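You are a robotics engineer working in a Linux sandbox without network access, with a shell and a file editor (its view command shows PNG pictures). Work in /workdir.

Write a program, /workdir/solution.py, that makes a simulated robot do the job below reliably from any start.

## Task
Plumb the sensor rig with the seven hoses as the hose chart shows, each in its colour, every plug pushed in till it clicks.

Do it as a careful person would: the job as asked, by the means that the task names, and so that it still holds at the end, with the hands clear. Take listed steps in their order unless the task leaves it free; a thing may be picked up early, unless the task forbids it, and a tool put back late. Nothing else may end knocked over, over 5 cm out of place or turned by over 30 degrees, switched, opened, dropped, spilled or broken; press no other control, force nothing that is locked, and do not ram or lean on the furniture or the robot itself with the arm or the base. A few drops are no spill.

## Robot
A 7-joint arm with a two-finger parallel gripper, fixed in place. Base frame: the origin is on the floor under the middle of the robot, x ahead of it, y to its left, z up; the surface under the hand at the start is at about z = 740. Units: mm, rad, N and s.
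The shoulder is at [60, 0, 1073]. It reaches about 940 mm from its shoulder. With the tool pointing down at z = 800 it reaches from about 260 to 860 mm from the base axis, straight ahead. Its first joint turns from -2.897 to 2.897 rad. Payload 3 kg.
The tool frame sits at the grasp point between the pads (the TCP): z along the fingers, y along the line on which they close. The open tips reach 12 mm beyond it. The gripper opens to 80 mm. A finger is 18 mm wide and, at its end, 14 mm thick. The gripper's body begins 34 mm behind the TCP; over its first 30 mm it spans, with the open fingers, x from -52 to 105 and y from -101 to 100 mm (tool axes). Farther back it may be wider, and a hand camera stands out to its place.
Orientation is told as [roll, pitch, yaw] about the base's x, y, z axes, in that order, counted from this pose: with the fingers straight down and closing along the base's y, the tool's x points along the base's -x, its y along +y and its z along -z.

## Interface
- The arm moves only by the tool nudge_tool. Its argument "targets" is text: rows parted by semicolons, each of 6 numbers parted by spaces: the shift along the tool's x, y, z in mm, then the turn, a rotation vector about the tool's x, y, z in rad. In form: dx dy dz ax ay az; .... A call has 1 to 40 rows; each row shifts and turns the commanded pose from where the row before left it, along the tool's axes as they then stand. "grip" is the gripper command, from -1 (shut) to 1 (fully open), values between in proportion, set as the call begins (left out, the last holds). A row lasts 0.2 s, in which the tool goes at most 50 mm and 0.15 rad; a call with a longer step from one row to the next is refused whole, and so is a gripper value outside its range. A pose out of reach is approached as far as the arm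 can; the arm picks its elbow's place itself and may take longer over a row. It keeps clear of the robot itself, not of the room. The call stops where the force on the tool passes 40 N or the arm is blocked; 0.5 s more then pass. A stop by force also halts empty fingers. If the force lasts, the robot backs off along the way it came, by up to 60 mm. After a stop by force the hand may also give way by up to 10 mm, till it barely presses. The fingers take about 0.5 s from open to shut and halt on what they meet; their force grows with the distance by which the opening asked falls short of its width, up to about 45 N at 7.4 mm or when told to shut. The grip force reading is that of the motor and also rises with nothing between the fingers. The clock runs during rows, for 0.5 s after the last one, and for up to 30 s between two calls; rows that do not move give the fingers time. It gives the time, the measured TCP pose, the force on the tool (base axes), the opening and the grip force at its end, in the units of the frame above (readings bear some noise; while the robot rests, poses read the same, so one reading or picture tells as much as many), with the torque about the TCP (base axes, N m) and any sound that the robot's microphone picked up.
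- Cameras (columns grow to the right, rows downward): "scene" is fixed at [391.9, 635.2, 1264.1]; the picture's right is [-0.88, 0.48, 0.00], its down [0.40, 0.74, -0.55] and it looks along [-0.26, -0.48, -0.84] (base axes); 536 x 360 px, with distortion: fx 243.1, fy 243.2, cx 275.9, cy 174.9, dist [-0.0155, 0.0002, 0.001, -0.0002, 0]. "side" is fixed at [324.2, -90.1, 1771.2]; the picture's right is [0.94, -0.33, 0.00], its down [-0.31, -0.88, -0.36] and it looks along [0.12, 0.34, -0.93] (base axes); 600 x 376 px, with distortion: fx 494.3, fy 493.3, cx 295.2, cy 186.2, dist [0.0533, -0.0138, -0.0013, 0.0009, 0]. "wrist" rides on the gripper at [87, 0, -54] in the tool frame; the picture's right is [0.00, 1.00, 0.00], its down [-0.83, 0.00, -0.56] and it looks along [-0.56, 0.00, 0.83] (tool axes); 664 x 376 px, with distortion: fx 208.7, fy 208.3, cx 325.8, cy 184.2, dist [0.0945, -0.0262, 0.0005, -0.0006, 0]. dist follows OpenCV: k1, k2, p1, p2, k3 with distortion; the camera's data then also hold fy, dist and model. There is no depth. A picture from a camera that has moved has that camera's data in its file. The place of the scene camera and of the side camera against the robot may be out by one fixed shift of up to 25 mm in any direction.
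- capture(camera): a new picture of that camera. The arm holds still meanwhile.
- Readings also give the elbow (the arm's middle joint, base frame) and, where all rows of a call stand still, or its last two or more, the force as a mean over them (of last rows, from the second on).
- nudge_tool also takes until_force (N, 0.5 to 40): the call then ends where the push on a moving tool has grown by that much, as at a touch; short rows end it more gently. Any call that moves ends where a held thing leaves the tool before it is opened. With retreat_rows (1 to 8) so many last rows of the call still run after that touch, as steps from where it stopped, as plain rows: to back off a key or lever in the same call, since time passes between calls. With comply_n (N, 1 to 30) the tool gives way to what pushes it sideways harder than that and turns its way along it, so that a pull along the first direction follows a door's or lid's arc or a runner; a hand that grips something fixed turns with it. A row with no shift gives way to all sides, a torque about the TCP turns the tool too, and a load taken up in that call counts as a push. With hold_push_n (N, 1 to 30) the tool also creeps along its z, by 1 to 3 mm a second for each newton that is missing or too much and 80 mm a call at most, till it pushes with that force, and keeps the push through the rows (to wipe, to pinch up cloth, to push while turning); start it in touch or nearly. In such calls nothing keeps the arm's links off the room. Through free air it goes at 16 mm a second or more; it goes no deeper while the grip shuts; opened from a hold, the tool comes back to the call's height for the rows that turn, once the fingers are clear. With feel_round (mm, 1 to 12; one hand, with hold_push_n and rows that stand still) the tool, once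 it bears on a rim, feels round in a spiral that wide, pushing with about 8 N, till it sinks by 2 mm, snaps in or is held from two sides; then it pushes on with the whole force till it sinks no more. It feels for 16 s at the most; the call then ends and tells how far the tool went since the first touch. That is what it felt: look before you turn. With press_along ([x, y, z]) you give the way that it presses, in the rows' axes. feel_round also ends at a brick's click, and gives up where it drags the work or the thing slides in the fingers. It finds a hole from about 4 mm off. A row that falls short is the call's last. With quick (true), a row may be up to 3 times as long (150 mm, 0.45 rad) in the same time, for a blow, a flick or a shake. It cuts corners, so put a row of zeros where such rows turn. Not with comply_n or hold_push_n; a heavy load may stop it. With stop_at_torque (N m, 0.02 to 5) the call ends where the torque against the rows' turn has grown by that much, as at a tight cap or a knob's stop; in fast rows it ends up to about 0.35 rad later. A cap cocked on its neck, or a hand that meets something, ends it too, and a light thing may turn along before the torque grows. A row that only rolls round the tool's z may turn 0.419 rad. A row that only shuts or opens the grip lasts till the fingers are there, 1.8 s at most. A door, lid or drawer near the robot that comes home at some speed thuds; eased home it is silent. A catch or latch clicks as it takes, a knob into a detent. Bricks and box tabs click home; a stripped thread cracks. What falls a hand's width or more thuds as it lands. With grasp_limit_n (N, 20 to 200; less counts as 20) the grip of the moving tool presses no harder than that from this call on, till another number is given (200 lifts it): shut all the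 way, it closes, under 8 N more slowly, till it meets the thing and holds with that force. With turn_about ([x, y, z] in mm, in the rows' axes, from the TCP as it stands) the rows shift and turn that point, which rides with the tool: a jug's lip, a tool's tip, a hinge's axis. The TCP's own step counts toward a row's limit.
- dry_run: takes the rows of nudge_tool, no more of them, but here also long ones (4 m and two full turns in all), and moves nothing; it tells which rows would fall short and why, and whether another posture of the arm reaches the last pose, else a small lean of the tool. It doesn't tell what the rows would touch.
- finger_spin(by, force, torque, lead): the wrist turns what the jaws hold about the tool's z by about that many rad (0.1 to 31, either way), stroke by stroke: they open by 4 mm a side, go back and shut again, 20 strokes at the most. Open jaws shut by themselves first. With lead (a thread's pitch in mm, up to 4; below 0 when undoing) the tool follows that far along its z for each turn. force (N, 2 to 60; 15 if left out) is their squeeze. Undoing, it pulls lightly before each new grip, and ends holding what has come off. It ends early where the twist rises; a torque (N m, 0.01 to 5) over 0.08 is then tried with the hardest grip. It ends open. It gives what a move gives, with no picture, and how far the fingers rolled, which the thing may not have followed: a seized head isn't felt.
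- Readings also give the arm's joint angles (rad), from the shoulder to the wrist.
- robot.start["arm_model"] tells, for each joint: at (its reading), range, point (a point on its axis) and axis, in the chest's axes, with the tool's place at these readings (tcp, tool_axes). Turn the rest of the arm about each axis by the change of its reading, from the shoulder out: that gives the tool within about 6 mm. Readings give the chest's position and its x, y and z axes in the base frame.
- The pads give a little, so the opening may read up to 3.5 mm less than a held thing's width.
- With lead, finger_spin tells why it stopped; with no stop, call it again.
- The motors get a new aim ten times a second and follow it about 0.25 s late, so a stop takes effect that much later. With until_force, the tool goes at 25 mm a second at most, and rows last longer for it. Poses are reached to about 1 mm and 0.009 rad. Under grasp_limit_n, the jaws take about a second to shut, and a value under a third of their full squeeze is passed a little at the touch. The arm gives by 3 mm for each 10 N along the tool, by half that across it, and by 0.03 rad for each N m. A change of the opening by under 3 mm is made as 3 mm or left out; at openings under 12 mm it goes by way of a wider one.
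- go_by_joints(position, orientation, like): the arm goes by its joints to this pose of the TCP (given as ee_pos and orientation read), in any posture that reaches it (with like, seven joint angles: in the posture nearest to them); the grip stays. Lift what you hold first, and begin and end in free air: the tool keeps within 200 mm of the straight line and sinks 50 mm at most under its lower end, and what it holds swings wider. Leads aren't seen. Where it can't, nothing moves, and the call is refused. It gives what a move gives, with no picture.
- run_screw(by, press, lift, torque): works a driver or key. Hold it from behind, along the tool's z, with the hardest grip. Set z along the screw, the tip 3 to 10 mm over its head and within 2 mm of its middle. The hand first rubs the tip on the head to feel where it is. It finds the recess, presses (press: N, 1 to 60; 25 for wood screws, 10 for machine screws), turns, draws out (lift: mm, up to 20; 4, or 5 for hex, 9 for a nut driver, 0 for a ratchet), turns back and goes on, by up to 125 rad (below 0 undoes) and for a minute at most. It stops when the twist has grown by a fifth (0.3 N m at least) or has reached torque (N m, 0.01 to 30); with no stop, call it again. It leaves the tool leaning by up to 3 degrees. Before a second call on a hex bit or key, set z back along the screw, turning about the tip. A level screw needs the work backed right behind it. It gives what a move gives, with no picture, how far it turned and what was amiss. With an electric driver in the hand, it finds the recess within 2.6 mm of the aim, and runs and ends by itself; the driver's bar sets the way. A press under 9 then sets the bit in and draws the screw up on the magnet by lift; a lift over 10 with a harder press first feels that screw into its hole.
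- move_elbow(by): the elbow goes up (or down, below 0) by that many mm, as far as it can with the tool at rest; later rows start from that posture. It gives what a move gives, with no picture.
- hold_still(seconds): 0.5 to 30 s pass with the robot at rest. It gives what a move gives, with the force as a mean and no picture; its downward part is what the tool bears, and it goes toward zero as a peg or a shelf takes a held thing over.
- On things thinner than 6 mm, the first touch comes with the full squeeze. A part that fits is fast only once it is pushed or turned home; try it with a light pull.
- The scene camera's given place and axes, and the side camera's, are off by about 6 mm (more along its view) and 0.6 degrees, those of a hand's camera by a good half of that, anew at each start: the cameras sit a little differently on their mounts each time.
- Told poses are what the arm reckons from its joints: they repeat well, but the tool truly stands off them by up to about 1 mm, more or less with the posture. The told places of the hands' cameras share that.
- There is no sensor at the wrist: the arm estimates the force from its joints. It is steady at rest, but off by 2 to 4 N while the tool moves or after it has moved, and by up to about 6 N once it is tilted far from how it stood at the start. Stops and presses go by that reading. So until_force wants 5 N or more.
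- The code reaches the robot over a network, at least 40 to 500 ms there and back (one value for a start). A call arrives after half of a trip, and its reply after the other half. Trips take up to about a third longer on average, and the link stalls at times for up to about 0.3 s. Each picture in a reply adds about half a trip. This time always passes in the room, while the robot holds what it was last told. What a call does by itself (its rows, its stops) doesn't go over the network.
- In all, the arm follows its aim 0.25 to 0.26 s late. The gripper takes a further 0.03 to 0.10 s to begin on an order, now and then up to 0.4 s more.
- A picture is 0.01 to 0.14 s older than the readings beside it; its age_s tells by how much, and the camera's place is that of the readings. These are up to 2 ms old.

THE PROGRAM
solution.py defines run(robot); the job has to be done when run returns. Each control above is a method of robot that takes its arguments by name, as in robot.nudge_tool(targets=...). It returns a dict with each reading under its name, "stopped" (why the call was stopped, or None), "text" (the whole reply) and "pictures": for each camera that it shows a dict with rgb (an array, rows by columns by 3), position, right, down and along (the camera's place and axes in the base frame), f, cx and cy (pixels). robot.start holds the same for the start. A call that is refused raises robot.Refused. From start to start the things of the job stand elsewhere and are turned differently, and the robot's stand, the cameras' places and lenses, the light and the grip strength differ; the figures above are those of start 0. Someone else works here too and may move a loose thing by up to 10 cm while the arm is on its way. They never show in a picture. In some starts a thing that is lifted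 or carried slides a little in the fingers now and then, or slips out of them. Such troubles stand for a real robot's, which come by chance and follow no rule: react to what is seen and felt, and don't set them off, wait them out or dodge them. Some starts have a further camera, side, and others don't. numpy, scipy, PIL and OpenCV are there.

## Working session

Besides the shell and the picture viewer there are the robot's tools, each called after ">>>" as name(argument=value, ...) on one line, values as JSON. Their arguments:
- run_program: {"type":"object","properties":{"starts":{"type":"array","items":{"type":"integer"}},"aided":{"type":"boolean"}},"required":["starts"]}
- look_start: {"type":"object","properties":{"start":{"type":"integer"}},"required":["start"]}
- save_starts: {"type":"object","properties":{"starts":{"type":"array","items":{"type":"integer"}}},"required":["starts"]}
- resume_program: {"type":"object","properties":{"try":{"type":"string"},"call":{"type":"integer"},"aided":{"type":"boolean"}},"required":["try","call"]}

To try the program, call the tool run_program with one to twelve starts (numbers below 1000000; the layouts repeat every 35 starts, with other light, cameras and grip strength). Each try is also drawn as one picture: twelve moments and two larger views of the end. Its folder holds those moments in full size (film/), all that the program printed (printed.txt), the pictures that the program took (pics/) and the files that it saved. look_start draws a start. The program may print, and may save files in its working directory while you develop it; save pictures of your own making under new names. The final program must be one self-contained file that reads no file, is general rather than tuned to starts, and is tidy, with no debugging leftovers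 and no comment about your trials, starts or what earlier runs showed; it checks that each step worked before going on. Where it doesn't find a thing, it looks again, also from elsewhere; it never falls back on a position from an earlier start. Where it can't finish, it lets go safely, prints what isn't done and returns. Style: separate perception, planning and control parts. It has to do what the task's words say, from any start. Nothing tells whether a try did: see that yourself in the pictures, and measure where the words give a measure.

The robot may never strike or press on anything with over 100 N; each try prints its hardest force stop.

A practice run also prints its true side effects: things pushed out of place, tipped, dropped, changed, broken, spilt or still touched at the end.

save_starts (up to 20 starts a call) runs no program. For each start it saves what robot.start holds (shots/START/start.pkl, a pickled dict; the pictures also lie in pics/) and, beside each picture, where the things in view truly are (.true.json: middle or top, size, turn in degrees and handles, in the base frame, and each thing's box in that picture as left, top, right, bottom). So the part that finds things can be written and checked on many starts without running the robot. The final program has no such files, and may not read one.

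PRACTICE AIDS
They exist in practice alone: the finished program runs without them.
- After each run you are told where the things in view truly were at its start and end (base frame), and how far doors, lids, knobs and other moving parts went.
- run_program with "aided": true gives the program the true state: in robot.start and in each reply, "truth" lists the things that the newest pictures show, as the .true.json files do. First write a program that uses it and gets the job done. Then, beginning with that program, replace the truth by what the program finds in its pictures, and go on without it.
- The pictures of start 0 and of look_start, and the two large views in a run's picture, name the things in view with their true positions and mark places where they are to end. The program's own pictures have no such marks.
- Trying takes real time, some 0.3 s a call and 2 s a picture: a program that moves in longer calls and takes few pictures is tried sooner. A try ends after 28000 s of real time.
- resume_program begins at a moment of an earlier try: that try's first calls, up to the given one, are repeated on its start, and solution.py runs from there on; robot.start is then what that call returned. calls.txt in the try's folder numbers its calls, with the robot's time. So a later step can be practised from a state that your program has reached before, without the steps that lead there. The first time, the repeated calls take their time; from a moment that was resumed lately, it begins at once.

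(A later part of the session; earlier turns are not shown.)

View /workdir/runs/019_start10/film.png

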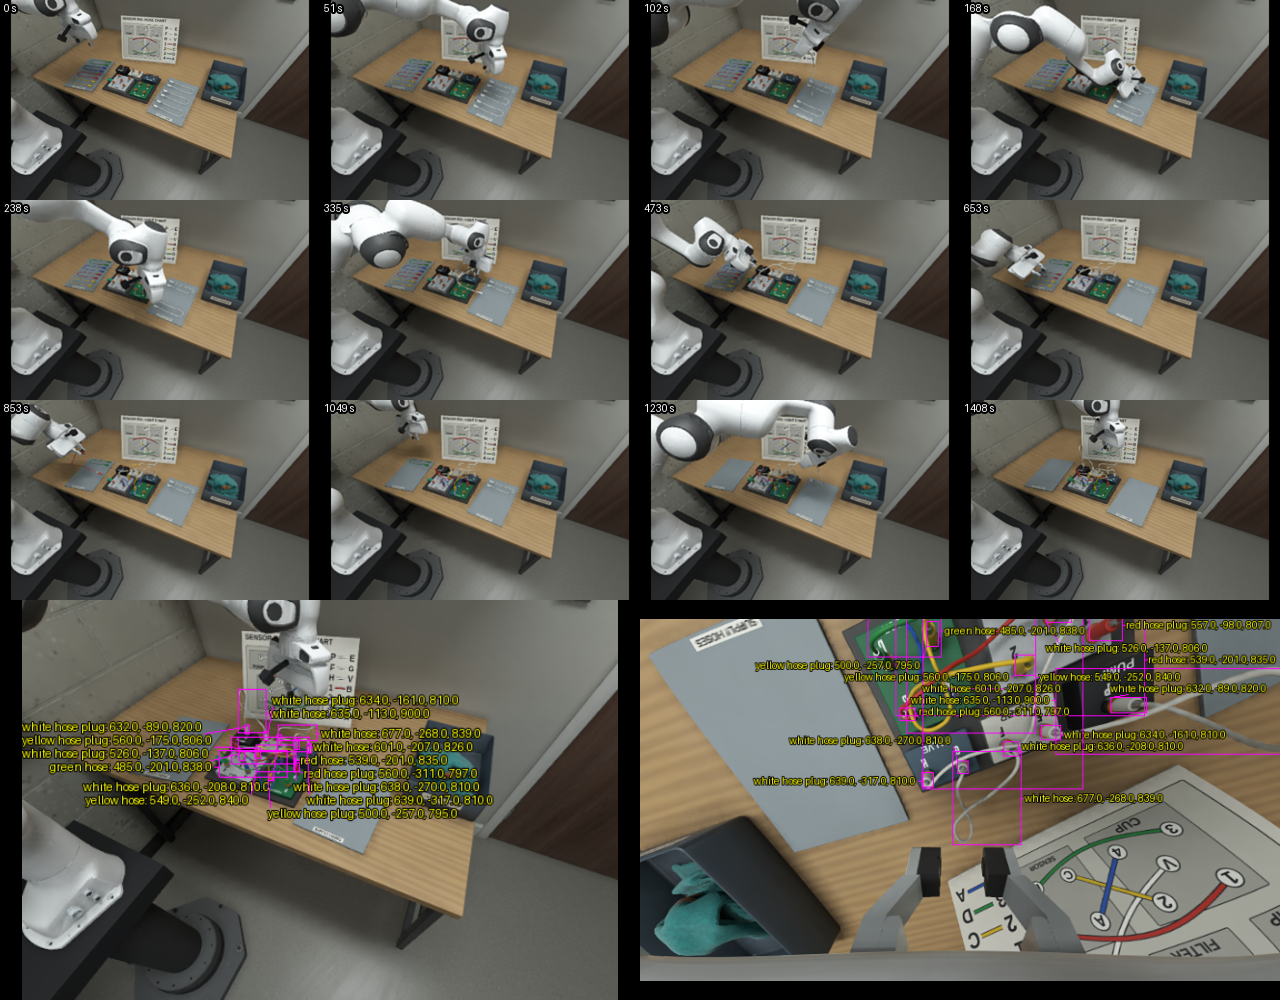

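```bash
cd /workdir && for s in 1 3 6 7; do python3 dev/sm.py 019_start$s | grep -v "^   [0-9]* #\|plan_set_down\|unfold" | cut -c1-250 | uniq -f2 | head -32; done
```

```text
019_start1
77 [11 -294 14] h80 >G h133 t20 #52 |s-0.2/0.37 k16 g0.9 L40 t27 f0.8 1.9 ~t4 OK5
154 [71 -362 14] h265 >F h133 t20 #95 |s-0.9/0.38 k22 g0.2 L44 t26 f1.2 ~t2 OK5
221 [-78 -279 14] h80 >H h133 t20 #138 |s0.4/0.40 k28 g0.3 L43 t26 f1.2 ~t0 OK7
297 [19 -387 14] h240 >V h123 t20 #180 |s-1.9/0.38 k34 g0.0 L45 t25 f1.0 1.2 ~t3 OK5
369 [26 205 14] h254 >A h83 t20 #228 |s-2.1/0.59 k40 g-0.1 L45 f2.7 ~ OK3
444 [-11 -345 14] h235 >4 h123 t20 #266 |s-1.7/0.61 k46 g-0.2 L46 f1.3 ~ OK3
510 [-113 243 14] h255 >C h103 t20 #311 |s-1.6/0.48 k52 g-0.0 L45 t26 f1.9 ~t5 OK3
594 [-42 -297 14] h221 >2 h63 t20 #352 |s-5.5/0.54 k58 g-0.5 L49 t25 f0.6 0.3 1.5 ~t11 OK11
680 [-44 224 14] h255 >1 h273 t20 #411 |s-1.2/0.57 k64 g-0.0 L45 t26 f1.4 ~t2 OK9
761 [-34 237 14] h83 >B h263 t20 #457 |s-0.5/0.69 k70 g-0.4 L47 t25 f0.2 0.4 1.3 ~t8 OK7
841 [95 186 14] h255 >3 h283 t20 #512 |s-1.6/0.63 k76 g-0.2 L46 f1.6 ~ NO11 ~ NO11 ~ NO11
   939 insert TROUBLE the plug did not click into port 3 Pose([-31 27 89] h282 t20)
   962 set_down None
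979 [98 205 14] h244 >3 h283 t20 #598 |s-1.0/0.57 k82 g0.2 L44 f1.5 ~ NO11 ~ NO11 ~ OK4
   1084 pick TROUBLE the green plug cannot be reached Pose([107 -150 196] h153 t-12)
   1130 pick TROUBLE the grasp missed the barrel Pose([-19 57 68] h74 t5)
   1169 pick TROUBLE the grasp missed the barrel Pose([-20 60 66] h71 t-10) (dry12)
   1187 pick TROUBLE the green plug cannot be reached Pose([106 -151 198] h153 t-12) (dry9)
   1228 pick TROUBLE a pose was out of reach Pose([-82 89 123] h15 t-39)
1254 [-167 -264 14] h81 >P h303 t15 #803 |s0.8/0.29 k115 g0.4 L43 t31 f2.7 ~t3 OK5
1335 [-22 244 14] h138 >E h233 t20 #844 |s-2.8/0.30 k121 g0.1 L44 t26 f2.1 ~t1 OK4
   1390 inspect lost set() pic 124
   1636 pick TROUBLE the grasp missed the barrel Pose([-19 62 65] h72 t11)
019_start3
80 [-52 -304 14] h84 >G h123 t25 #51 |s-1.2/0.45 k16 g-0.1 L41 t26 f2.3 ~t0 OK5
162 [14 -331 14] h244 >F h133 t20 #92 |s0.4/0.35 k22 g-1.2 L51 t26 f1.4 ~t7 OK8
238 [-142 -294 14] h83 >H h133 t20 #138 |s-1.1/0.45 k28 g0.2 L44 t25 f1.2 ~t4 OK7
319 [25 -336 14] h195 >V h123 t35 #180 |s0.5/0.28 k34 g-0.4 L34 t8 f2.2 ~t5 OK9
396 [53 199 14] h260 >A h73 t20 #229 |s-1.1/0.63 k40 g-0.8 L49 f0.4 0.6 0.9 0.6 0.8 0.9 1.0 0.9 0.8 |s-0.1/0.71 k42 g0.8 L45 f0.9 0.1 0.7 0.6 0.0 0.0 1.0 -0.3 -0.1 |s-0.4/0.68 k44 g-0.6 L48 f0.5 0.0 1.3 ~ OK8
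598 [-57 -292 14] h203 >4 h123 t25 #350 |s0.0/0.64 k50 g0.0 L40 f2.3 ~ OK6
669 [-89 223 14] h261 >C h53 t20 #395 |s-1.0/0.58 k56 g-0.2 L46 t25 f1.2 ~t4 OK8
764 [-137 -281 14] h201 >2 h83 t20 #441 |s-0.8/0.51 k62 g-0.2 L46 t26 f2.0 ~t6 OK8
840 [-18 211 14] h260 >1 h323 t20 #487 |s-1.1/0.66 k68 g-0.3 L47 t26 f1.1 0.1 1.5 ~t5 OK5
928 [-44 188 14] h67 >B h263 t20 #533 |s-4.2/0.66 k74 g-0.4 L47 t25 f2.5 ~t6 OK7
1003 [124 187 14] h261 >3 h283 t20 #578 |s-0.7/0.62 k80 g-0.1 L45 f1.3 ~ OK8
1091 [-51 228 14] h57 >D h273 t20 #624 |s-5.8/0.64 k86 g-0.6 L49 f0.6 0.1 1.5 ~ OK8
1181 [32 -304 14] h83 >P h303 t15 #678 |s-2.0/0.34 k92 g-0.0 L45 t30 f2.1 ~t2 OK3
1263 [-36 228 14] h148 >E h233 t20 #716 |s-4.2/0.27 k98 g0.1 L44 t25 f1.3 ~t9 NO11 t5
   1351 inspect lost {'F'} pic 101
   1511 pick TROUBLE the white plug cannot be reached Pose([150 188 199] h261 t-12)
   1532 pick TROUBLE the white plug cannot be reached Pose([124 -130 198] h164 t-12)
   1552 pick TROUBLE the white plug cannot be reached Pose([123 -132 198] h164 t-12)
   1573 pick TROUBLE the white plug cannot be reached Pose([124 -130 198] h164 t-12)
   1594 pick TROUBLE the white plug cannot be reached Pose([124 -130 197] h164 t-12)
   1616 pick TROUBLE the white plug cannot be reached Pose([124 -131 197] h164 t-12)
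   1632 inspect lost set() pic 169
   1644 pick TROUBLE the white plug cannot be reached Pose([122 -132 197] h164 t-12)
   1667 pick TROUBLE the white plug cannot be reached Pose([124 -130 197] h164 t-12)
   1690 pick TROUBLE the white plug cannot be reached Pose([124 -130 198] h164 t-12)
   1712 pick TROUBLE the white plug cannot be reached Pose([124 -131 197] h164 t-12)
   1732 pick TROUBLE the white plug cannot be reached Pose([123 -131 198] h164 t-12)
   1752 pick TROUBLE the white plug cannot be reached Pose([123 -132 197] h164 t-12)
   1772 pick TROUBLE the white plug cannot be reached Pose([123 -132 198] h164 t-12)
   1786 inspect lost set() pic 207
019_start6
74 [8 -280 14] h89 >G h134 t20 #51 |s-1.2/0.37 k16 g0.2 L44 t26 f1.5 ~t6 OK7
154 [61 -361 14] h260 >F h124 t25 #93 |s-0.1/0.35 k22 g-0.0 L40 t25 f1.3 ~t2 OK4
222 [-82 -275 14] h87 >H h64 t20 #135 |s-0.9/0.32 k28 g0.6 L42 t26 f1.0 1.3 ~t2 OK4
300 [-62 -329 14] h242 >V h124 t20 #177 |s-0.7/0.40 k34 g0.1 L45 t25 f1.3 ~t5 OK7
375 [64 227 14] h266 >A h74 t20 #226 |s-0.5/0.63 p0.44 k40 g-0.3 L47 f1.0 0.4 0.2 0.7 0.7 0.4 1.2 ~ OK4
487 [-57 -290 14] h200 >4 h124 t25 #286 |s-0.3/0.58 k46 g-0.3 L42 f2.5 ~ OK5
562 [-79 236 14] h267 >C h94 t20 #333 |s-0.5/0.37 p0.38 k52 g0.4 L43 t25 f1.2 ~t0 OK3
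640 [-66 -293 14] h212 >2 h64 t20 #372 |s-2.4/0.31 k58 g-0.3 L47 t25 f0.7 -0.1 1.7 ~t7 OK8
728 [-8 231 14] h267 >1 h274 t20 #429 |s-1.5/0.55 k64 g-0.2 L46 t25 f1.4 ~t6 OK7
808 [-14 268 14] h85 >B h264 t20 #472 |s-2.3/0.53 k70 g-1.1 L51 t25 f1.7 ~t10 NO11 t2
915 [136 222 14] h266 >3 h284 t20 #543 |s-0.7/0.58 k76 g-0.5 L47 f1.5 ~ OK6
1005 [-52 224 14] h51
   1016 carry TROUBLE a pose was out of reach Pose([20 87 258] h10 t-26)
   1019 carry TROUBLE a pose was out of reach Pose([18 79 275] h9 t-26)
   1040 pick TROUBLE the green plug cannot be reached Pose([116 -140 197] h159 t-12)
   1053 pick TROUBLE the green plug cannot be reached Pose([-22 271 204] h192 t-12)
   1059 pick TROUBLE the green plug cannot be reached Pose([-23 272 203] h192 t-12)
   1065 pick TROUBLE the green plug cannot be reached Pose([-23 270 203] h192 t-12)
   1072 pick TROUBLE the green plug cannot be reached Pose([-22 271 204] h192 t-12)
1094 [98 -285 14] h88 >P h244 t25 #660 |s-2.0/0.22 k98 g-0.3 L42 t25 f1.1 0.1 1.3 ~t9 OK11
1192 [50 195 14] h160 >E h224 t20 #712 |s-3.4/0.23 k104 g-0.6 L38 t29 f2.0 ~t7 OK8
   1250 inspect lost set() pic 107
   1256 pick TROUBLE the green plug cannot be reached Pose([-23 272 202] h192 t-12)
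   1263 pick TROUBLE the green plug cannot be reached Pose([-24 271 202] h192 t-12)
   1269 pick TROUBLE the green plug cannot be reached Pose([-23 272 203] h193 t-12)
   1276 pick TROUBLE the green plug cannot be reached Pose([-23 271 203] h192 t-12)
   1282 pick TROUBLE the green plug cannot be reached Pose([-23 272 204] h192 t-12)
   1288 pick TROUBLE the green plug cannot be reached Pose([-23 271 203] h193 t-12)
   1295 pick TROUBLE the green plug cannot be reached Pose([-23 272 203] h193 t-12)
   1304 inspect lost {'C'} pic 124
019_start7
78 [24 -290 14] h91 >G h129 t20 #52 |s-2.1/0.32 k16 g0.7 L41 t26 f2.6 ~t1 OK7
156 [77 -363 14] h266 >F h129 t20 #97 |s-0.3/0.30 k22 g0.6 L42 t25 f2.7 ~t1 OK5
223 [-66 -291 14] h89 >H h59 t10 #141 |s-2.8/0.27 k28 g-0.1 L45 t36 f1.5 ~t10 OK9
302 [-51 -353 14] h247 >V h119 t20 #185 |s-0.6/0.35 k34 g1.0 L40 t27 f1.5 ~t2 OK5
368 [33 194 14] h262 >A h79 t20 #229 |s-1.2/0.61 k40 g0.4 L43 f1.6 ~ OK4
447 [-49 -293 14] h204 >4 h129 t30 #271 |s-2.5/0.48 k46 g-0.8 L43 f0.1 0.0 0.2 0.3 0.4 0.0 0.6 0.4 0.7 |s0.3/0.48 k48 g0.7 L36 f0.0 0.1 1.3 ~ OK6
```

```bash
cd /workdir && for s in 22 26 29 32; do python3 dev/sm.py 019_start$s | sed 's/^   [0-9]* #[0-9]* Pose([^)]*) F \[[^]]*\] [0-9.]*/     ../' | grep -v "plan_set_down\|unfold\|set_down None" | cut -c1-230 | head -48; done
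```

```text
019_start22
92 [-23 -318 14] h74 >G h128 t25 #51 |s-0.5/0.47 k16 g0.1 L39 t25 f1.8 ~t3 OK7
185 [28 -347 14] h250 >F h128 t20 #93 |s-0.9/0.42 k22 g0.5 L43 t27 f1.3 ~t5 NO11 t5
     .. ~t6 OK7
297 [-109 -291 14] h72 >H h128 t30 #153 |s0.3/0.38 k28 g-0.3 L37 t26 f1.7 ~t9 NO11 t6
     .. ~t8 NO11 t9
     .. ~t5 OK6
     ..
441 [-30 -355 14] h221 >V h118 t20 #224 |s-1.2/0.45 k34 g0.2 L44 t25 f1.5 ~t6 OK8
527 [122 180 14] h242 >A h78 t20 #270 |s-2.8/0.63 k40 g0.2 L44 f1.2 ~ NO11
     .. ~ NO11
     .. ~ OK6
     ..
680 [-37 -328 14] h280 >4 h128 t20 #342 |s-0.9/0.61 k46 g0.6 L42 f1.3 ~ OK3
761 [-40 262 14] h243 >C h98 t20 #384 |s-2.4/0.67 k52 g-0.1 L45 t26 f1.4 ~t3 OK7
860 [-67 -299 14] h216 >2 h58 t20 #428 |s-2.8/0.59 k58 g-0.3 L46 t26 f1.3 ~t9 OK7
947 [24 230 14] h243 >1 h278 t20 #474 |s-2.0/0.62 k64 g-0.2 L46 t25 f0.8 0.2 1.5 ~t2 OK8
1050 [12 237 14] h62 >B h268 t20 #523 |s-0.3/0.70 k70 g-1.0 L50 t26 f0.6 0.5 0.6 0.4 0.5 1.0 0.2 0.9 0.9 |s-0.1/0.67 k72 g- -4.2 L46 t26 f0.5 -0.4 -0.1 -0.8 0.9 ~t3 OK8
1226 [153 165 14] h244 >3 h268 t25 #620 |s-1.6/0.59 k78 g-0.1 L41 f1.4 ~ OK7
1322 [1 227 14] h45 >D h268 t20 #663 |s-4.6/0.60 k84 g0.3 L43 f1.5 ~ OK8
1416 [-194 -263 14] h73 >E h228 t20 #712 |s-1.1/0.23 k90 g0.1 L45 t28 f2.8 ~t3 OK6
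   1494 caught Pose([101 -28 156] h228 t21) F [-1.2 -1.8 -2.4]
   1499 caught Pose([122 -4 155] h227 t22) F [-1. -4.3 -4.4]
   1503 caught Pose([135 10 150] h227 t22) F [0.5 -5.7 -3.5]
   1508 caught Pose([147 -3 149] h225 t24) F [-0.8 -2.3 -2.8]
     .. stopped in row 1: the force on the tool passed its limit at 40 N (th
   1542 pick TROUBLE the grasp missed the barrel Pose([227 152 28] h63 t-35)
1576 [232 160 6] h79 >P h88 t20 #782 |s6.7/0.26 k99
   1619 insert TROUBLE the plug's tip was not felt Pose([104 49 121] h88 t20)
     .. thud stopped in row 13: the held thing left the tool; the commanded
   1626 carry TROUBLE stopped in row 13: the held thing left the tool; the commanded pose is now the measured one Pose([186 169 171] 
   1626 set_down TROUBLE stopped in row 13: the held thing left the tool; the commanded pose is now the measured one Pose([186 169 17
   1671 pick TROUBLE the white plug is no longer where it was Pose([-35 52 120] h176 t-25)
   1678 caught Pose([-37 49 180] h176 t-25) F [4.1 -4.7 -2.4]
     .. (dry2)
   1686 pick TROUBLE the white plug cannot be reached Pose([221 207 203] h172 t-11)
   1696 pick TROUBLE the white plug cannot be reached Pose([218 203 196] h171 t-12)
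     ..
     .. stopped in row 4: the force on the tool passed its limit at 53 N (
   1726 pick TROUBLE stopped in row 4: the force on the tool passed its limit at 53 N (the readings are from after the stop); the com
   1744 inspect lost set() pic 116
     ..
     .. stopped in row 3: the force on the tool passed its limit at 46 N (t
   1762 pick TROUBLE stopped in row 3: the force on the tool passed its limit at 46 N (the readings are from after the stop); the com
     .. stopped in row 4: the force on the tool passed its limit at 46 N (
   1787 pick TROUBLE stopped in row 4: the force on the tool passed its limit at 46 N (the readings are from after the stop); the com
019_start26
93 [5 -299 14] h75 >G h132 t20 #51 |s-0.7/0.46 k16 g0.1 L44 t26 f1.4 ~t4 OK5
185 [58 -365 14] h260 >F h132 t20 #92 |s0.1/0.44 k22 g0.0 L45 t25 f2.6 ~t1 OK3
265 [-82 -274 14] h74 >H h132 t20 #133 |s-2.0/0.36 k28 g-0.2 L46 t26 f0.9 1.6 ~t3 OK9
365 [20 -388 14] h240 >V h122 t20 #180 |s0.4/0.39 k34 g0.4 L43 t25 f1.4 ~t1 OK3
442 [68 197 14] h249 >A h72 t20 #221 |s0.2/0.67 k40 g0.0 L45 f1.4 ~ OK5
538 [-49 -339 14] h228 >4 h122 t20 #263 |s0.7/0.60 k46 g0.1 L45 f2.4 ~ OK5
618 [-67 247 14] h249 >C h102 t20 #307 |s-0.9/0.54 k52 g-0.3 L46 t26 f- |s-0.1/0.56 k54 g-0.2 L47 t22 f1.4 ~t4 OK3
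723 [-49 -291 14] h218 >2 h62 t25 #356 |s-5.1/0.52 k60 g-0.9 L48 t23 f-0.2 0.1 1.7 ~t18 NO11 t12 ~t13 NO11 t13 ~t8 NO11 t5
   845 insert TROUBLE the plug did not click into port 2 Pose([34 -35 85] h60 t25)
   938 pick TROUBLE the yellow plug was not made out Pose([-56 -289 62] h300 t-45)
998 [-54 -297 14] h300 >2 h62 t20 #507
   1020 unsound slide 13.3 y -0.3 score 0.58 pic 83
   1020 insert TROUBLE the plug has slid in the fingers Pose([31 -39 99] h62 t19)
   1074 pick TROUBLE the yellow plug is no longer where it was Pose([-59 -295 61] h339 t-40) (dry18)
1120 [1 222 14] h249 >1 h272 t20 #577 |s-0.9/0.61 k93 g-0.5 L48 t25 f1.3 ~t7 OK6
1208 [10 238 14] h61 >B h262 t20 #618 |s-1.0/0.71 k99 g-1.1 L51 t25 f1.0 0.7 1.4 ~t10 OK6
1301 [136 172 14] h249 >3 h272 t20 #668 |s-1.1/0.62 k105 g-0.4 L47 f2.6 ~ OK4
1392 [-27 228 14] h47 >D h272 t20 #710 |s-3.0/0.67 k111 g-0.3 L47 f2.0 ~ OK4
1476 pick Plug([-168 -250 14] h74 s-0.06) >P h302 t20 #754
   1509 rig moved [-1.4 -4.2 -0. ] 1.05 |s-0.9/0.29 k117 g0.1 L44 t26 f1.6 ~t6 OK3
1567 [6 218 14] h157 >E h230 t20 #792 |s-1.1/0.30 k123 g-0.5 L48 t25 f2.4 ~t4 OK7
   1633 inspect lost set() pic 126
1714 [-67 -318 14] h279 >2 h90 t20 #883 |s-0.9/0.33 k145 g-0.2 L46 t3 f0.5 1.7 ~t11 NO11 t15
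     .. ~t14
019_start29
81 [32 -314 14] h107 >G h147 t35 #51 |s0.5/0.32 k16 g-0.4 L34 t28 f- |s-0.1/0.32 k18 g-0.1 L34 t25 f1.4 ~t9 NO11 t6
     .. ~t7 NO11 t4
     .. ~t5 OK5
215 [118 -369 14] h277 >F h127 t20 #134 |s-0.5/0.36 k24 g-1.4 L52 t26 f1.4 ~t10 NO11 t13
     .. ~t12 NO11 t11
     .. ~t6 OK9
     ..
332 [-55 -339 14] h107 >H h127 t25 #211 |s0.3/0.44 k30 g-0.2 L41 t26 f1.5 ~t6 OK8
411 [60 -357 14] h219 >V h117 t35 #258 |s-2.1/0.33 k37 g-0.8 L40 t10 f1.6 ~t5 OK6
483 [-57 194 14] h279 >A h77 t20 #303 |s-1.7/0.47 k43 g-2.3 L57 |s-0.4/0.48 k45 g0.9 L52 f0.0 0.5 0.2 0.2 0.3 0.3 0.5 0.5 0.3 |s-0.2/0.49 k47 g-0.2 L53 f0.7 0.6 -0.5 0.9 ~ NO11 ~ NO11
     .. ~ NO1
   642 insert TROUBLE the plug did not click into port A Pose([23 -104 66] h76 t20)
688 [-31 219 14] h274 >A h77 t20 #431 |s0.2/0.60 k53 g-1.6 L53 f1.2 ~ OK3
769 [17 -289 14] h258 >4 h127 t25 #471 |s-3.0/0.57 k59 g-0.4 L43 f1.9 ~ OK7
837 [-200 174 14] h279 >C h97 t20 #518 |s-0.7/0.62 k65 g0.1 L44 t26 f1.0 1.0 -0.1 1.0 1.2 ~t5 OK4
933 [-41 -301 14] h223 >2 h87 t20 #569 |s0.5/0.56 k71 g-0.2 L46 t25 f1.5 ~t4 OK7
1002 [-129 184 14] h279 >1 h327 t20 #614 |s-1.0/0.60 k77 g-0.3 L47 t25 f1.4 ~t3 OK9
1082 [-80 180 14] h83 >B h267 t20 #658 |s-3.4/0.59 k83 g-1.5 L54 t24 f1.6 ~t24 NO11 t35 ~t35 NO11 t35
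     .. ~t33 NO11 t33
     ..
   1174 insert TROUBLE the plug did not click into port B Pose([23 -184 73] h265 t21)
1217 [-93 203 14] h108 >B h267 t20 #740 |s-1.8/0.58 k89 g-0.8 L49 t16 f1.2 ~t1 OK6
1285 [14 205 14] h279 >3 h327 t20 #784 |s-0.4/0.52 k95 g-0.2 L46 f2.3 ~ OK9
1364 [-241 136 6] h134 >D h267 t20 #829 |s-1.4/0.44 k101 g- - 1.1 L60 |s-0.4/0.50 k103 g-0.3 L61 f1.6 ~ NO3
   1425 insert TROUBLE the plug did not click into port D Pose([-31 -184 78] h267 t21)
1785 pick Plug([117 -289 14] h98 s-0.57)
019_start32
95 [3 -312 14] h87 >G h134 t20 #51 |s1.8/0.46 k16 g-0.1 L45 t26 f2.5 ~t1 OK4
182 [61 -364 14] h260 >F h124 t20 #90 |s0.2/0.49 k22 g-0.0 L45 t25 f1.2 ~t2 OK7
269 [-86 -306 14] h89 >H h64 t10 #135 |s-1.7/0.30 k28 g-0.7 L48 t36 f1.9 ~t12 NO11 t25
     .. ~t33 NO8 t53
   358 insert TROUBLE the plug did not click into port H Pose([102 -185 78] h62 t10)
   412 pick TROUBLE the grasp missed the barrel Pose([-62 -368 38] h32 t-45)
   446 pick TROUBLE the grasp missed the barrel Pose([-62 -365 38] h32 t-45)
477 pick Plug([93 -319 14] h87 s-1.89)
530 [45 -329 14] h40 >H h134 t20 #258 |s0.7/0.46 k43 g0.3 L44 t24 f1.2 ~t3 OK7
628 [66 -408 14] h257 >V h124 t20 #304 |s-1.3/0.45 k50 g0.1 L44 t28 f2.8 ~t4 OK8
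714 [39 188 14] h272 >A h74 t20 #350 |s-2.2/0.66 k56 g-0.2 L46 f1.8 ~ NO11
     .. ~ OK11
848 [15 -342 14] h238 >4 h124 t20 #413 |s-1.2/0.66 k62 g-0.1 L46 f1.2 ~ OK4
927 [-105 184 14] h272 >C h104 t20 #456 |s-3.0/0.48 k68 g-0.5 L48 t27 f1.1 0.0 1.6 ~t8 OK11
1039 [-15 -307 14] h236 >2 h64 t20 #509 |s-5.9/0.54 k74 g-0.8 L50 t25 f0.9 0.0 1.3 ~t17 NO11 t14
     .. ~t14 NO11 t20
     .. ~t15 NO11 t15
     ..
   1159 insert TROUBLE the plug did not click into port 2 Pose([31 -35 87] h62 t20)
1283 [23 -335 14] h244 >2 h64 t20 #643 |s-8.1/0.57 k95 g-1.0 L53 t21 f1.6 ~t18 NO11 t14
     .. ~t14 NO11 t16
     .. ~t15 NO11 t11
   1395 insert TROUBLE the plug did not click into port 2 Pose([33 -34 85] h62 t20)
1523 [3 -328 14] h311 >2 h64 t20 #772 |s-1.6/0.47 k116 g0.2 L44 t0 f-0.1 0.0 -0.1 0.1 0.1 0.1 0.0 0.4 0.2 |s-0.4/0.46 k118 g-0.5 L46 t0 f0.0 2.0 ~t9 NO11 t11 ~t10 NO11 t10
     .. ~t9 NO11 t8
     ..
   1697 insert TROUBLE the plug did not click into port 2 Pose([33 -31 88] h62 t20)
1753 [8 -306 14] h336 >2 h94 t25 #894 |s-0.4/0.63 k124 g-0.6 L44 t25 f1.2 ~t9
```

```bash
cd /workdir && cat > /tmp/t7.py <<'E'
import re,numpy as np,glob,pickle
np.set_printoptions(precision=1,suppress=True,linewidth=200)
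V=lambda s:np.array(s.split(),float)
rows=[]
for f in sorted(glob.glob('/workdir/runs/019_*/log.txt')):
    run=f.split('/')[-2]; last={}
    for l in open(f):
        m=re.search(r'>> insert \[(\w).* h(\d+) t(-?\d+)\)\)\] call (\d+)',l)
        if m: last={'name':m[1],'T':int(m[3]),'call':int(m[4]),'h':int(m[2])}
        m=re.search(r'sight slide (\S+).*pic (\d+)',l)
        if m: last['k']=int(m[2]); last['s']=last.get('s',0)+float(m[1])
        m=re.search(r'gauge_tip.*Hold\(\[(.*?)\] (\d+)\)',l)
        if m: last['c']=V(m[1]); last['L']=int(m[2])
        m=re.search(r'(find_hole True|swing None).*ball \[(.*?)\] true \[(.*?)\] hand \[(.*?)\] tilt (\d+) F \[(.*?)\]',l)
        if m and 'done' not in last:
            d=dict(ball=V(m[2]),true=V(m[3]),hand=V(m[4]),tilt=int(m[5]),F=V(m[6]))
            if m[1][0]=='f': last['a']=d
            elif 'a' in last: last['b']=d; last['done']=1; last['run']=run; rows.append(dict(last))
pickle.dump(rows,open('/tmp/rows.pkl','wb'))
for r in rows[::2]:
    a,b=r['a'],r['b']
    print(r['run'][9:],r['name'],'T%d s%.1f L%d'%(r['T'],r['s'],r['L']),r['c'][[0,2]],'| true',a['hand'][[0,2]],'L%d'%(90-r['T']-a['tilt']),'ball',a['ball'][[0,2]],'| after',b['hand'][[0,2]],'t%d'%b['tilt'],'ball',b['ball'][[0,2]],'dx %.1f'%(b['true'][0]-a['true'][0]),'F',b['F'][[0,2]])
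E
python3 /tmp/t7.py
```

```text
1 G T20 s-0.2 L40 [-2.8  9.7] | true [-2.4 11.4] L47 ball [2.6 0.8] | after [-6.1 12.7] t4 ball [ 2.9 -1.6] dx 9.2 F [-4.2  5.9]
1 H T20 s0.4 L43 [-2.6 10.3] | true [-2.  11.9] L47 ball [0.6 1.4] | after [-4.3 12.8] t0 ball [ 0.  -0.4] dx 9.2 F [-3.1  5.6]
1 C T20 s-1.6 L45 [-4.2  9. ] | true [-3.2 11. ] L46 ball [0.3 0.7] | after [-5.  10.8] t5 ball [-1.4 -1.5] dx 7.2 F [-6.7  6.8]
1 1 T20 s-1.2 L45 [-3.9  9.3] | true [-2.3 11.4] L45 ball [0.  0.9] | after [-7.  11.4] t2 ball [ 1. -2.] dx 7.1 F [-0.3  8. ]
1 P T15 s0.8 L43 [-2.3 10.6] | true [-1.  11.7] L45 ball [-0.8 -0.1] | after [-6.4 12.9] t3 ball [ 0.5 -3.3] dx 10.0 F [-2.2  7.7]
10 G T30 s-0.2 L30 [-1.8  9.6] | true [-0.9 11.3] L32 ball [0.7 1.1] | after [-4.1 13. ] t2 ball [ 0.2 -1.5] dx 9.3 F [-2.8  3. ]
10 H T20 s-1.6 L43 [-4.1  8.9] | true [-3.6 11.1] L47 ball [-0.6  1. ] | after [-6.6 11.7] t3 ball [ 0.2 -1.1] dx 9.1 F [-4.6  5.1]
10 C T20 s-1.3 L44 [-3.9  9.1] | true [-1.7 11. ] L42 ball [0.5 1.2] | after [-4.9 11.4] t8 ball [-1.6  0.9] dx 6.1 F [-7.6  9.1]
10 1 T20 s-1.7 L47 [-4.4  9.1] | true [-2.4 10.6] L44 ball [0.2 1.3] | after [-5.1 11.6] t7 ball [-0.7  1.3] dx 6.1 F [-5.1  8.4]
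10 P T20 s-1.7 L43 [-4.2  8.8] | true [-2.9 10.7] L41 ball [0.1 1. ] | after [-5.4 11.7] t6 ball [-1.2 -0.6] dx 7.2 F [-5.9  3.1]
19 G T20 s-1.1 L49 [-4.   9.7] | true [-2.6 11.8] L48 ball [0.2 0.7] | after [-5.4 12.4] t3 ball [-0.3  0.6] dx 6.1 F [-3.1  6.5]
19 H T25 s-0.1 L46 [-3.2 10.6] | true [-2.4 12.7] L44 ball [0.1 1.2] | after [-3.4 13.3] t8 ball [-2.4  0.8] dx 5.1 F [-3.9  5.5]
19 C T20 s-3.0 L49 [-5.3  8.3] | true [-3.6  9.9] L44 ball [-0.6  1.3] | after [-4.4 10.7] t15 ball [-4.1  1.2] dx 4.0 F [-7.3 10.9]
19 1 T20 s-2.2 L49 [-4.8  8.9] | true [-3.  10.4] L46 ball [-2.4  1.3] | after [-4.2 11.5] t5 ball [-2.9  0.3] dx 7.0 F [-7.   7.9]
19 B T20 s-1.1 L46 [-3.9  9.5] | true [-2.3  8.9] L54 ball [-0.5  0.6] | after [-2.8 10.2] t2 ball [-4.3 -1.5] dx 5.7 F [-7.8  4.6]
19 E T30 s-4.6 L45 [-6.5  7.5] | true [-3.4  7.1] L46 ball [-2.9  0.8] | after [-3.   7.4] t7 ball [-5.5  0.5] dx 3.1 F [-9.6  3.9]
2 F T20 s-2.0 L47 [-4.6  8.8] | true [-4.2  9.1] L45 ball [-0.7  1.1] | after [-5.9  9.7] t7 ball [-2.6  0.1] dx 6.1 F [-7.3  3.8]
2 V T20 s-2.4 L47 [-4.9  8.5] | true [-4.7  8.8] L45 ball [-0.3  1. ] | after [-6.4 10. ] t6 ball [-1.6 -0.4] dx 6.1 F [-6.   2.7]
2 2 T20 s-3.4 L52 [-5.7  8.1] | true [-5.2  9.7] L44 ball [-0.1  0.7] | after [-5.5  9.1] t18 ball [-5.9 -0. ] dx 1.1 F [-1.4  2.4]
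2 1 T20 s-1.7 L44 [-4.2  8.9] | true [-4.5  9. ] L46 ball [-0.6  1.1] | after [-6.3 10. ] t2 ball [-1.6 -1.1] dx 7.8 F [-4.4  4.9]
2 P T35 s0.7 L29 [-1.  10.1] | true [-0.   9.8] L29 ball [-0.1  0.5] | after [-2.3 12.7] t4 ball [-2.1 -0.3] dx 6.7 F [-5.  7.]
22 G T25 s-0.5 L39 [-3.   9.8] | true [-1.  10.3] L40 ball [-0.5  0.8] | after [-4.  12.4] t3 ball [-1. -0.] dx 7.1 F [-4.3  5.3]
22 H T30 s0.3 L37 [-2.3 10.3] | true [-0.2 11.5] L34 ball [0.5 1.2] | after [-1.5 13.6] t9 ball [-0.8  2.3] dx 7.1 F [-6.8  6.5]
22 C T20 s-2.4 L45 [-4.8  8.5] | true [-2.8  9.8] L47 ball [-0.2  1.2] | after [-4.8 11.1] t3 ball [-0.2 -0.4] dx 7.6 F [-6.4  7.1]
22 1 T20 s-2.0 L46 [-4.6  8.8] | true [-3.3 10.4] L46 ball [-2.2  1.1] | after [-5.3 11.8] t2 ball [-2.2 -0.3] dx 7.6 F [-3.   7.1]
22 E T20 s-1.1 L45 [-3.8  9.3] | true [-2.8 11.5] L44 ball [-0.8 -0.2] | after [-5.  11.7] t3 ball [-2.3 -1.2] dx 7.2 F [-2.8  6.3]
26 F T20 s0.1 L45 [-3.  10.2] | true [-2.1 11.4] L46 ball [0.1 0. ] | after [-4.7 12.6] t1 ball [-0.4 -1.3] dx 8.1 F [-4.7  5.5]
26 V T20 s0.4 L43 [-2.6 10.2] | true [-1.6 11.3] L46 ball [-0.9  1.2] | after [-4.7 13.2] t1 ball [-1.6 -1.1] dx 8.0 F [-4.   3.9]
26 2 T25 s-5.1 L48 [-6.9  6.9] | true [-4.9  8.7] L42 ball [-2.2  1. ] | after [-5.3  9. ] t18 ball [-5.7  1.2] dx 2.2 F [-9.4  8.4]
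26 B T20 s-1.0 L51 [-4.2  9.9] | true [-2.4 11.8] L48 ball [-1.5  1.2] | after [-4.1 12.1] t10 ball [-4.1 -0.6] dx 4.2 F [-6.1  5.2]
26 E T20 s-1.1 L48 [-4.1  9.6] | true [-2.3 11.3] L47 ball [-1.4  0.3] | after [-4.7 12.1] t4 ball [-2.  -0.6] dx 6.3 F [-4.2  5.6]
29 G T35 s0.4 L34 [-2.1 10.3] | true [ 0.4 11.4] L31 ball [-1.4  1.2] | after [-1.3 13.7] t9 ball [-3.2  0.4] dx 5.0 F [-4.9  3.8]
29 H T25 s0.3 L41 [-2.6 10.4] | true [-0.6 11.7] L40 ball [-0.8  1.2] | after [-2.9 13.2] t6 ball [-2.2  0.4] dx 6.7 F [-5.   3.7]
29 C T20 s-0.7 L44 [-3.5  9.6] | true [-2.6 11.2] L46 ball [0.6 1.3] | after [-5.1 12.2] t5 ball [-1.9 -1.1] dx 6.0 F [-6.2  5.5]
29 1 T20 s-1.0 L47 [-3.9  9.6] | true [-2.7 11.3] L46 ball [-1.5  1.2] | after [-5.6 12.6] t3 ball [-1.4 -0.7] dx 7.1 F [-4.4  8.2]
29 B T20 s-1.8 L49 [-4.5  9.2] | true [-1.9  9.9] L55 ball [-1.3  1.4] | after [-4.2 10.7] t1 ball [-2.3 -0.2] dx 5.4 F [-4.3  6.3]
3 F T20 s0.4 L51 [-3.2 11.1] | true [-4.4 14.1] L44 ball [-0.3  1.2] | after [-6.  15.3] t7 ball [-0.5  0.1] dx 7.0 F [-3.4  7.3]
3 V T35 s0.5 L34 [-2.  10.3] | true [2.4 7.8] L47 ball [-1.   0.4] | after [1.5 9.1] t5 ball [-4.1 -0.8] dx 5.0 F [-7.6  2.9]
3 2 T20 s-0.8 L46 [-3.7  9.7] | true [-1.7 11.6] L43 ball [-0.7  0.8] | after [-4.4 12.3] t6 ball [-1.5  1.4] dx 7.0 F [-5.2 12.8]
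3 B T20 s-4.2 L47 [-6.1  7.3] | true [-4.5  8.9] L47 ball [-0.9  0.2] | after [-6.4  9.4] t6 ball [-2.6 -0.7] dx 5.0 F [-4.1  6. ]
3 E T20 s-4.2 L44 [-6.   7.2] | true [-5.1  8.7] L46 ball [0.7 1.3] | after [-5.7  9.6] t9 ball [-2.6 -0.2] dx 5.9 F [-5.9  7.9]
32 F T20 s0.2 L45 [-2.9 10.3] | true [-2.4 11.8] L47 ball [-0.9  1.4] | after [-4.5 12.9] t2 ball [-1.9 -0.8] dx 7.8 F [-3.1  6.5]
32 H T20 s0.7 L44 [-2.5 10.5] | true [-1.1 11.5] L46 ball [-0.4  1.4] | after [-4.4 12.8] t3 ball [-2.2 -0.3] dx 7.0 F [-5.9  6.2]
32 C T20 s-3.0 L48 [-5.3  8.2] | true [-3.9  9.4] L45 ball [-2.1  1. ] | after [-5.1 10.7] t8 ball [-3.1  0.1] dx 6.2 F [-5.9  5.9]
32 2 T20 s-8.1 L53 [-8.7  4.4] | true [-6.3  5.8] L49 ball [-0.8  1. ] | after [-6.2  5.3] t18 ball [-5.4  0.8] dx 1.3 F [-11.    6.7]
32 2 T25 s-0.4 L44 [-3.3 10.2] | true [-1.2 11.5] L40 ball [-0.3  1.4] | after [-3.2 12.6] t9 ball [-2.4  1.8] dx 5.0 F [-6.5 10.1]
4 F T20 s-0.6 L49 [-3.8 10.1] | true [-4.5 13.3] L46 ball [0.3 0.6] | after [-6.3 14.3] t5 ball [0.1 0.2] dx 7.0 F [-3.9  5. ]
4 V T25 s-0.3 L38 [-2.7  9.8] | true [-2.  11.5] L41 ball [0.4 0.6] | after [-5.1 13. ] t2 ball [-1.2 -1.2] dx 7.0 F [-6.7  7.4]
4 2 T20 s-0.8 L44 [-3.6  9.5] | true [-1.3 10.3] L45 ball [0.3 1. ] | after [-3.7 12.3] t9 ball [-3.6  0.6] dx 4.4 F [1.2 1.6]
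4 B T20 s-2.4 L48 [-4.9  8.6] | true [-3.3 10.2] L45 ball [0.2 1.1] | after [-4.8 10.6] t9 ball [-1.7  1.1] dx 5.8 F [-8.4 11.5]
4 E T20 s-3.2 L43 [-5.3  7.8] | true [-4.4  9. ] L44 ball [0.8 1.1] | after [-6.   9.6] t8 ball [-1.   0.6] dx 7.1 F [-10.   10.6]
6 G T20 s-1.2 L44 [-3.8  9.2] | true [-3.6 10.5] L45 ball [-0.3  1.1] | after [-5.4 12.1] t6 ball [-2.2 -0.6] dx 7.0 F [-6.2  4.1]
6 H T20 s-0.9 L42 [-3.5  9.3] | true [-3.9 10.7] L49 ball [0.8 1.3] | after [-6.3 12.1] t2 ball [-0.  -1.2] dx 8.6 F [-4.9  2.6]
6 C T20 s-0.5 L43 [-3.3  9.6] | true [-3.5 11.3] L48 ball [0.7 1.4] | after [-6.4 12.3] t0 ball [-0.1 -1.4] dx 7.8 F [-6.2  3.6]
6 1 T20 s-1.5 L46 [-4.2  9.2] | true [-2. 10.] L44 ball [0.4 1.1] | after [-4.8 11.5] t6 ball [-0.3  1.4] dx 6.4 F [-6.6  9.6]
6 P T25 s-2.0 L42 [-4.4  8.9] | true [-2.2 10. ] L40 ball [-0.5  1.3] | after [-3.7 11.7] t9 ball [-2.2  0.2] dx 5.7 F [-4.5  3.8]
7 G T20 s-2.1 L41 [-4.2  8.5] | true [-3.6 10.1] L46 ball [0.8 0. ] | after [-6.6 11.2] t1 ball [-0.9 -1.1] dx 7.2 F [-3.1  4.1]
7 H T10 s-2.8 L45 [-5.1  8.2] | true [-3.7 10.9] L44 ball [0.5 1.1] | after [-6.4 11.1] t10 ball [-1.3  0.6] dx 9.0 F [-4.7 12.8]
```

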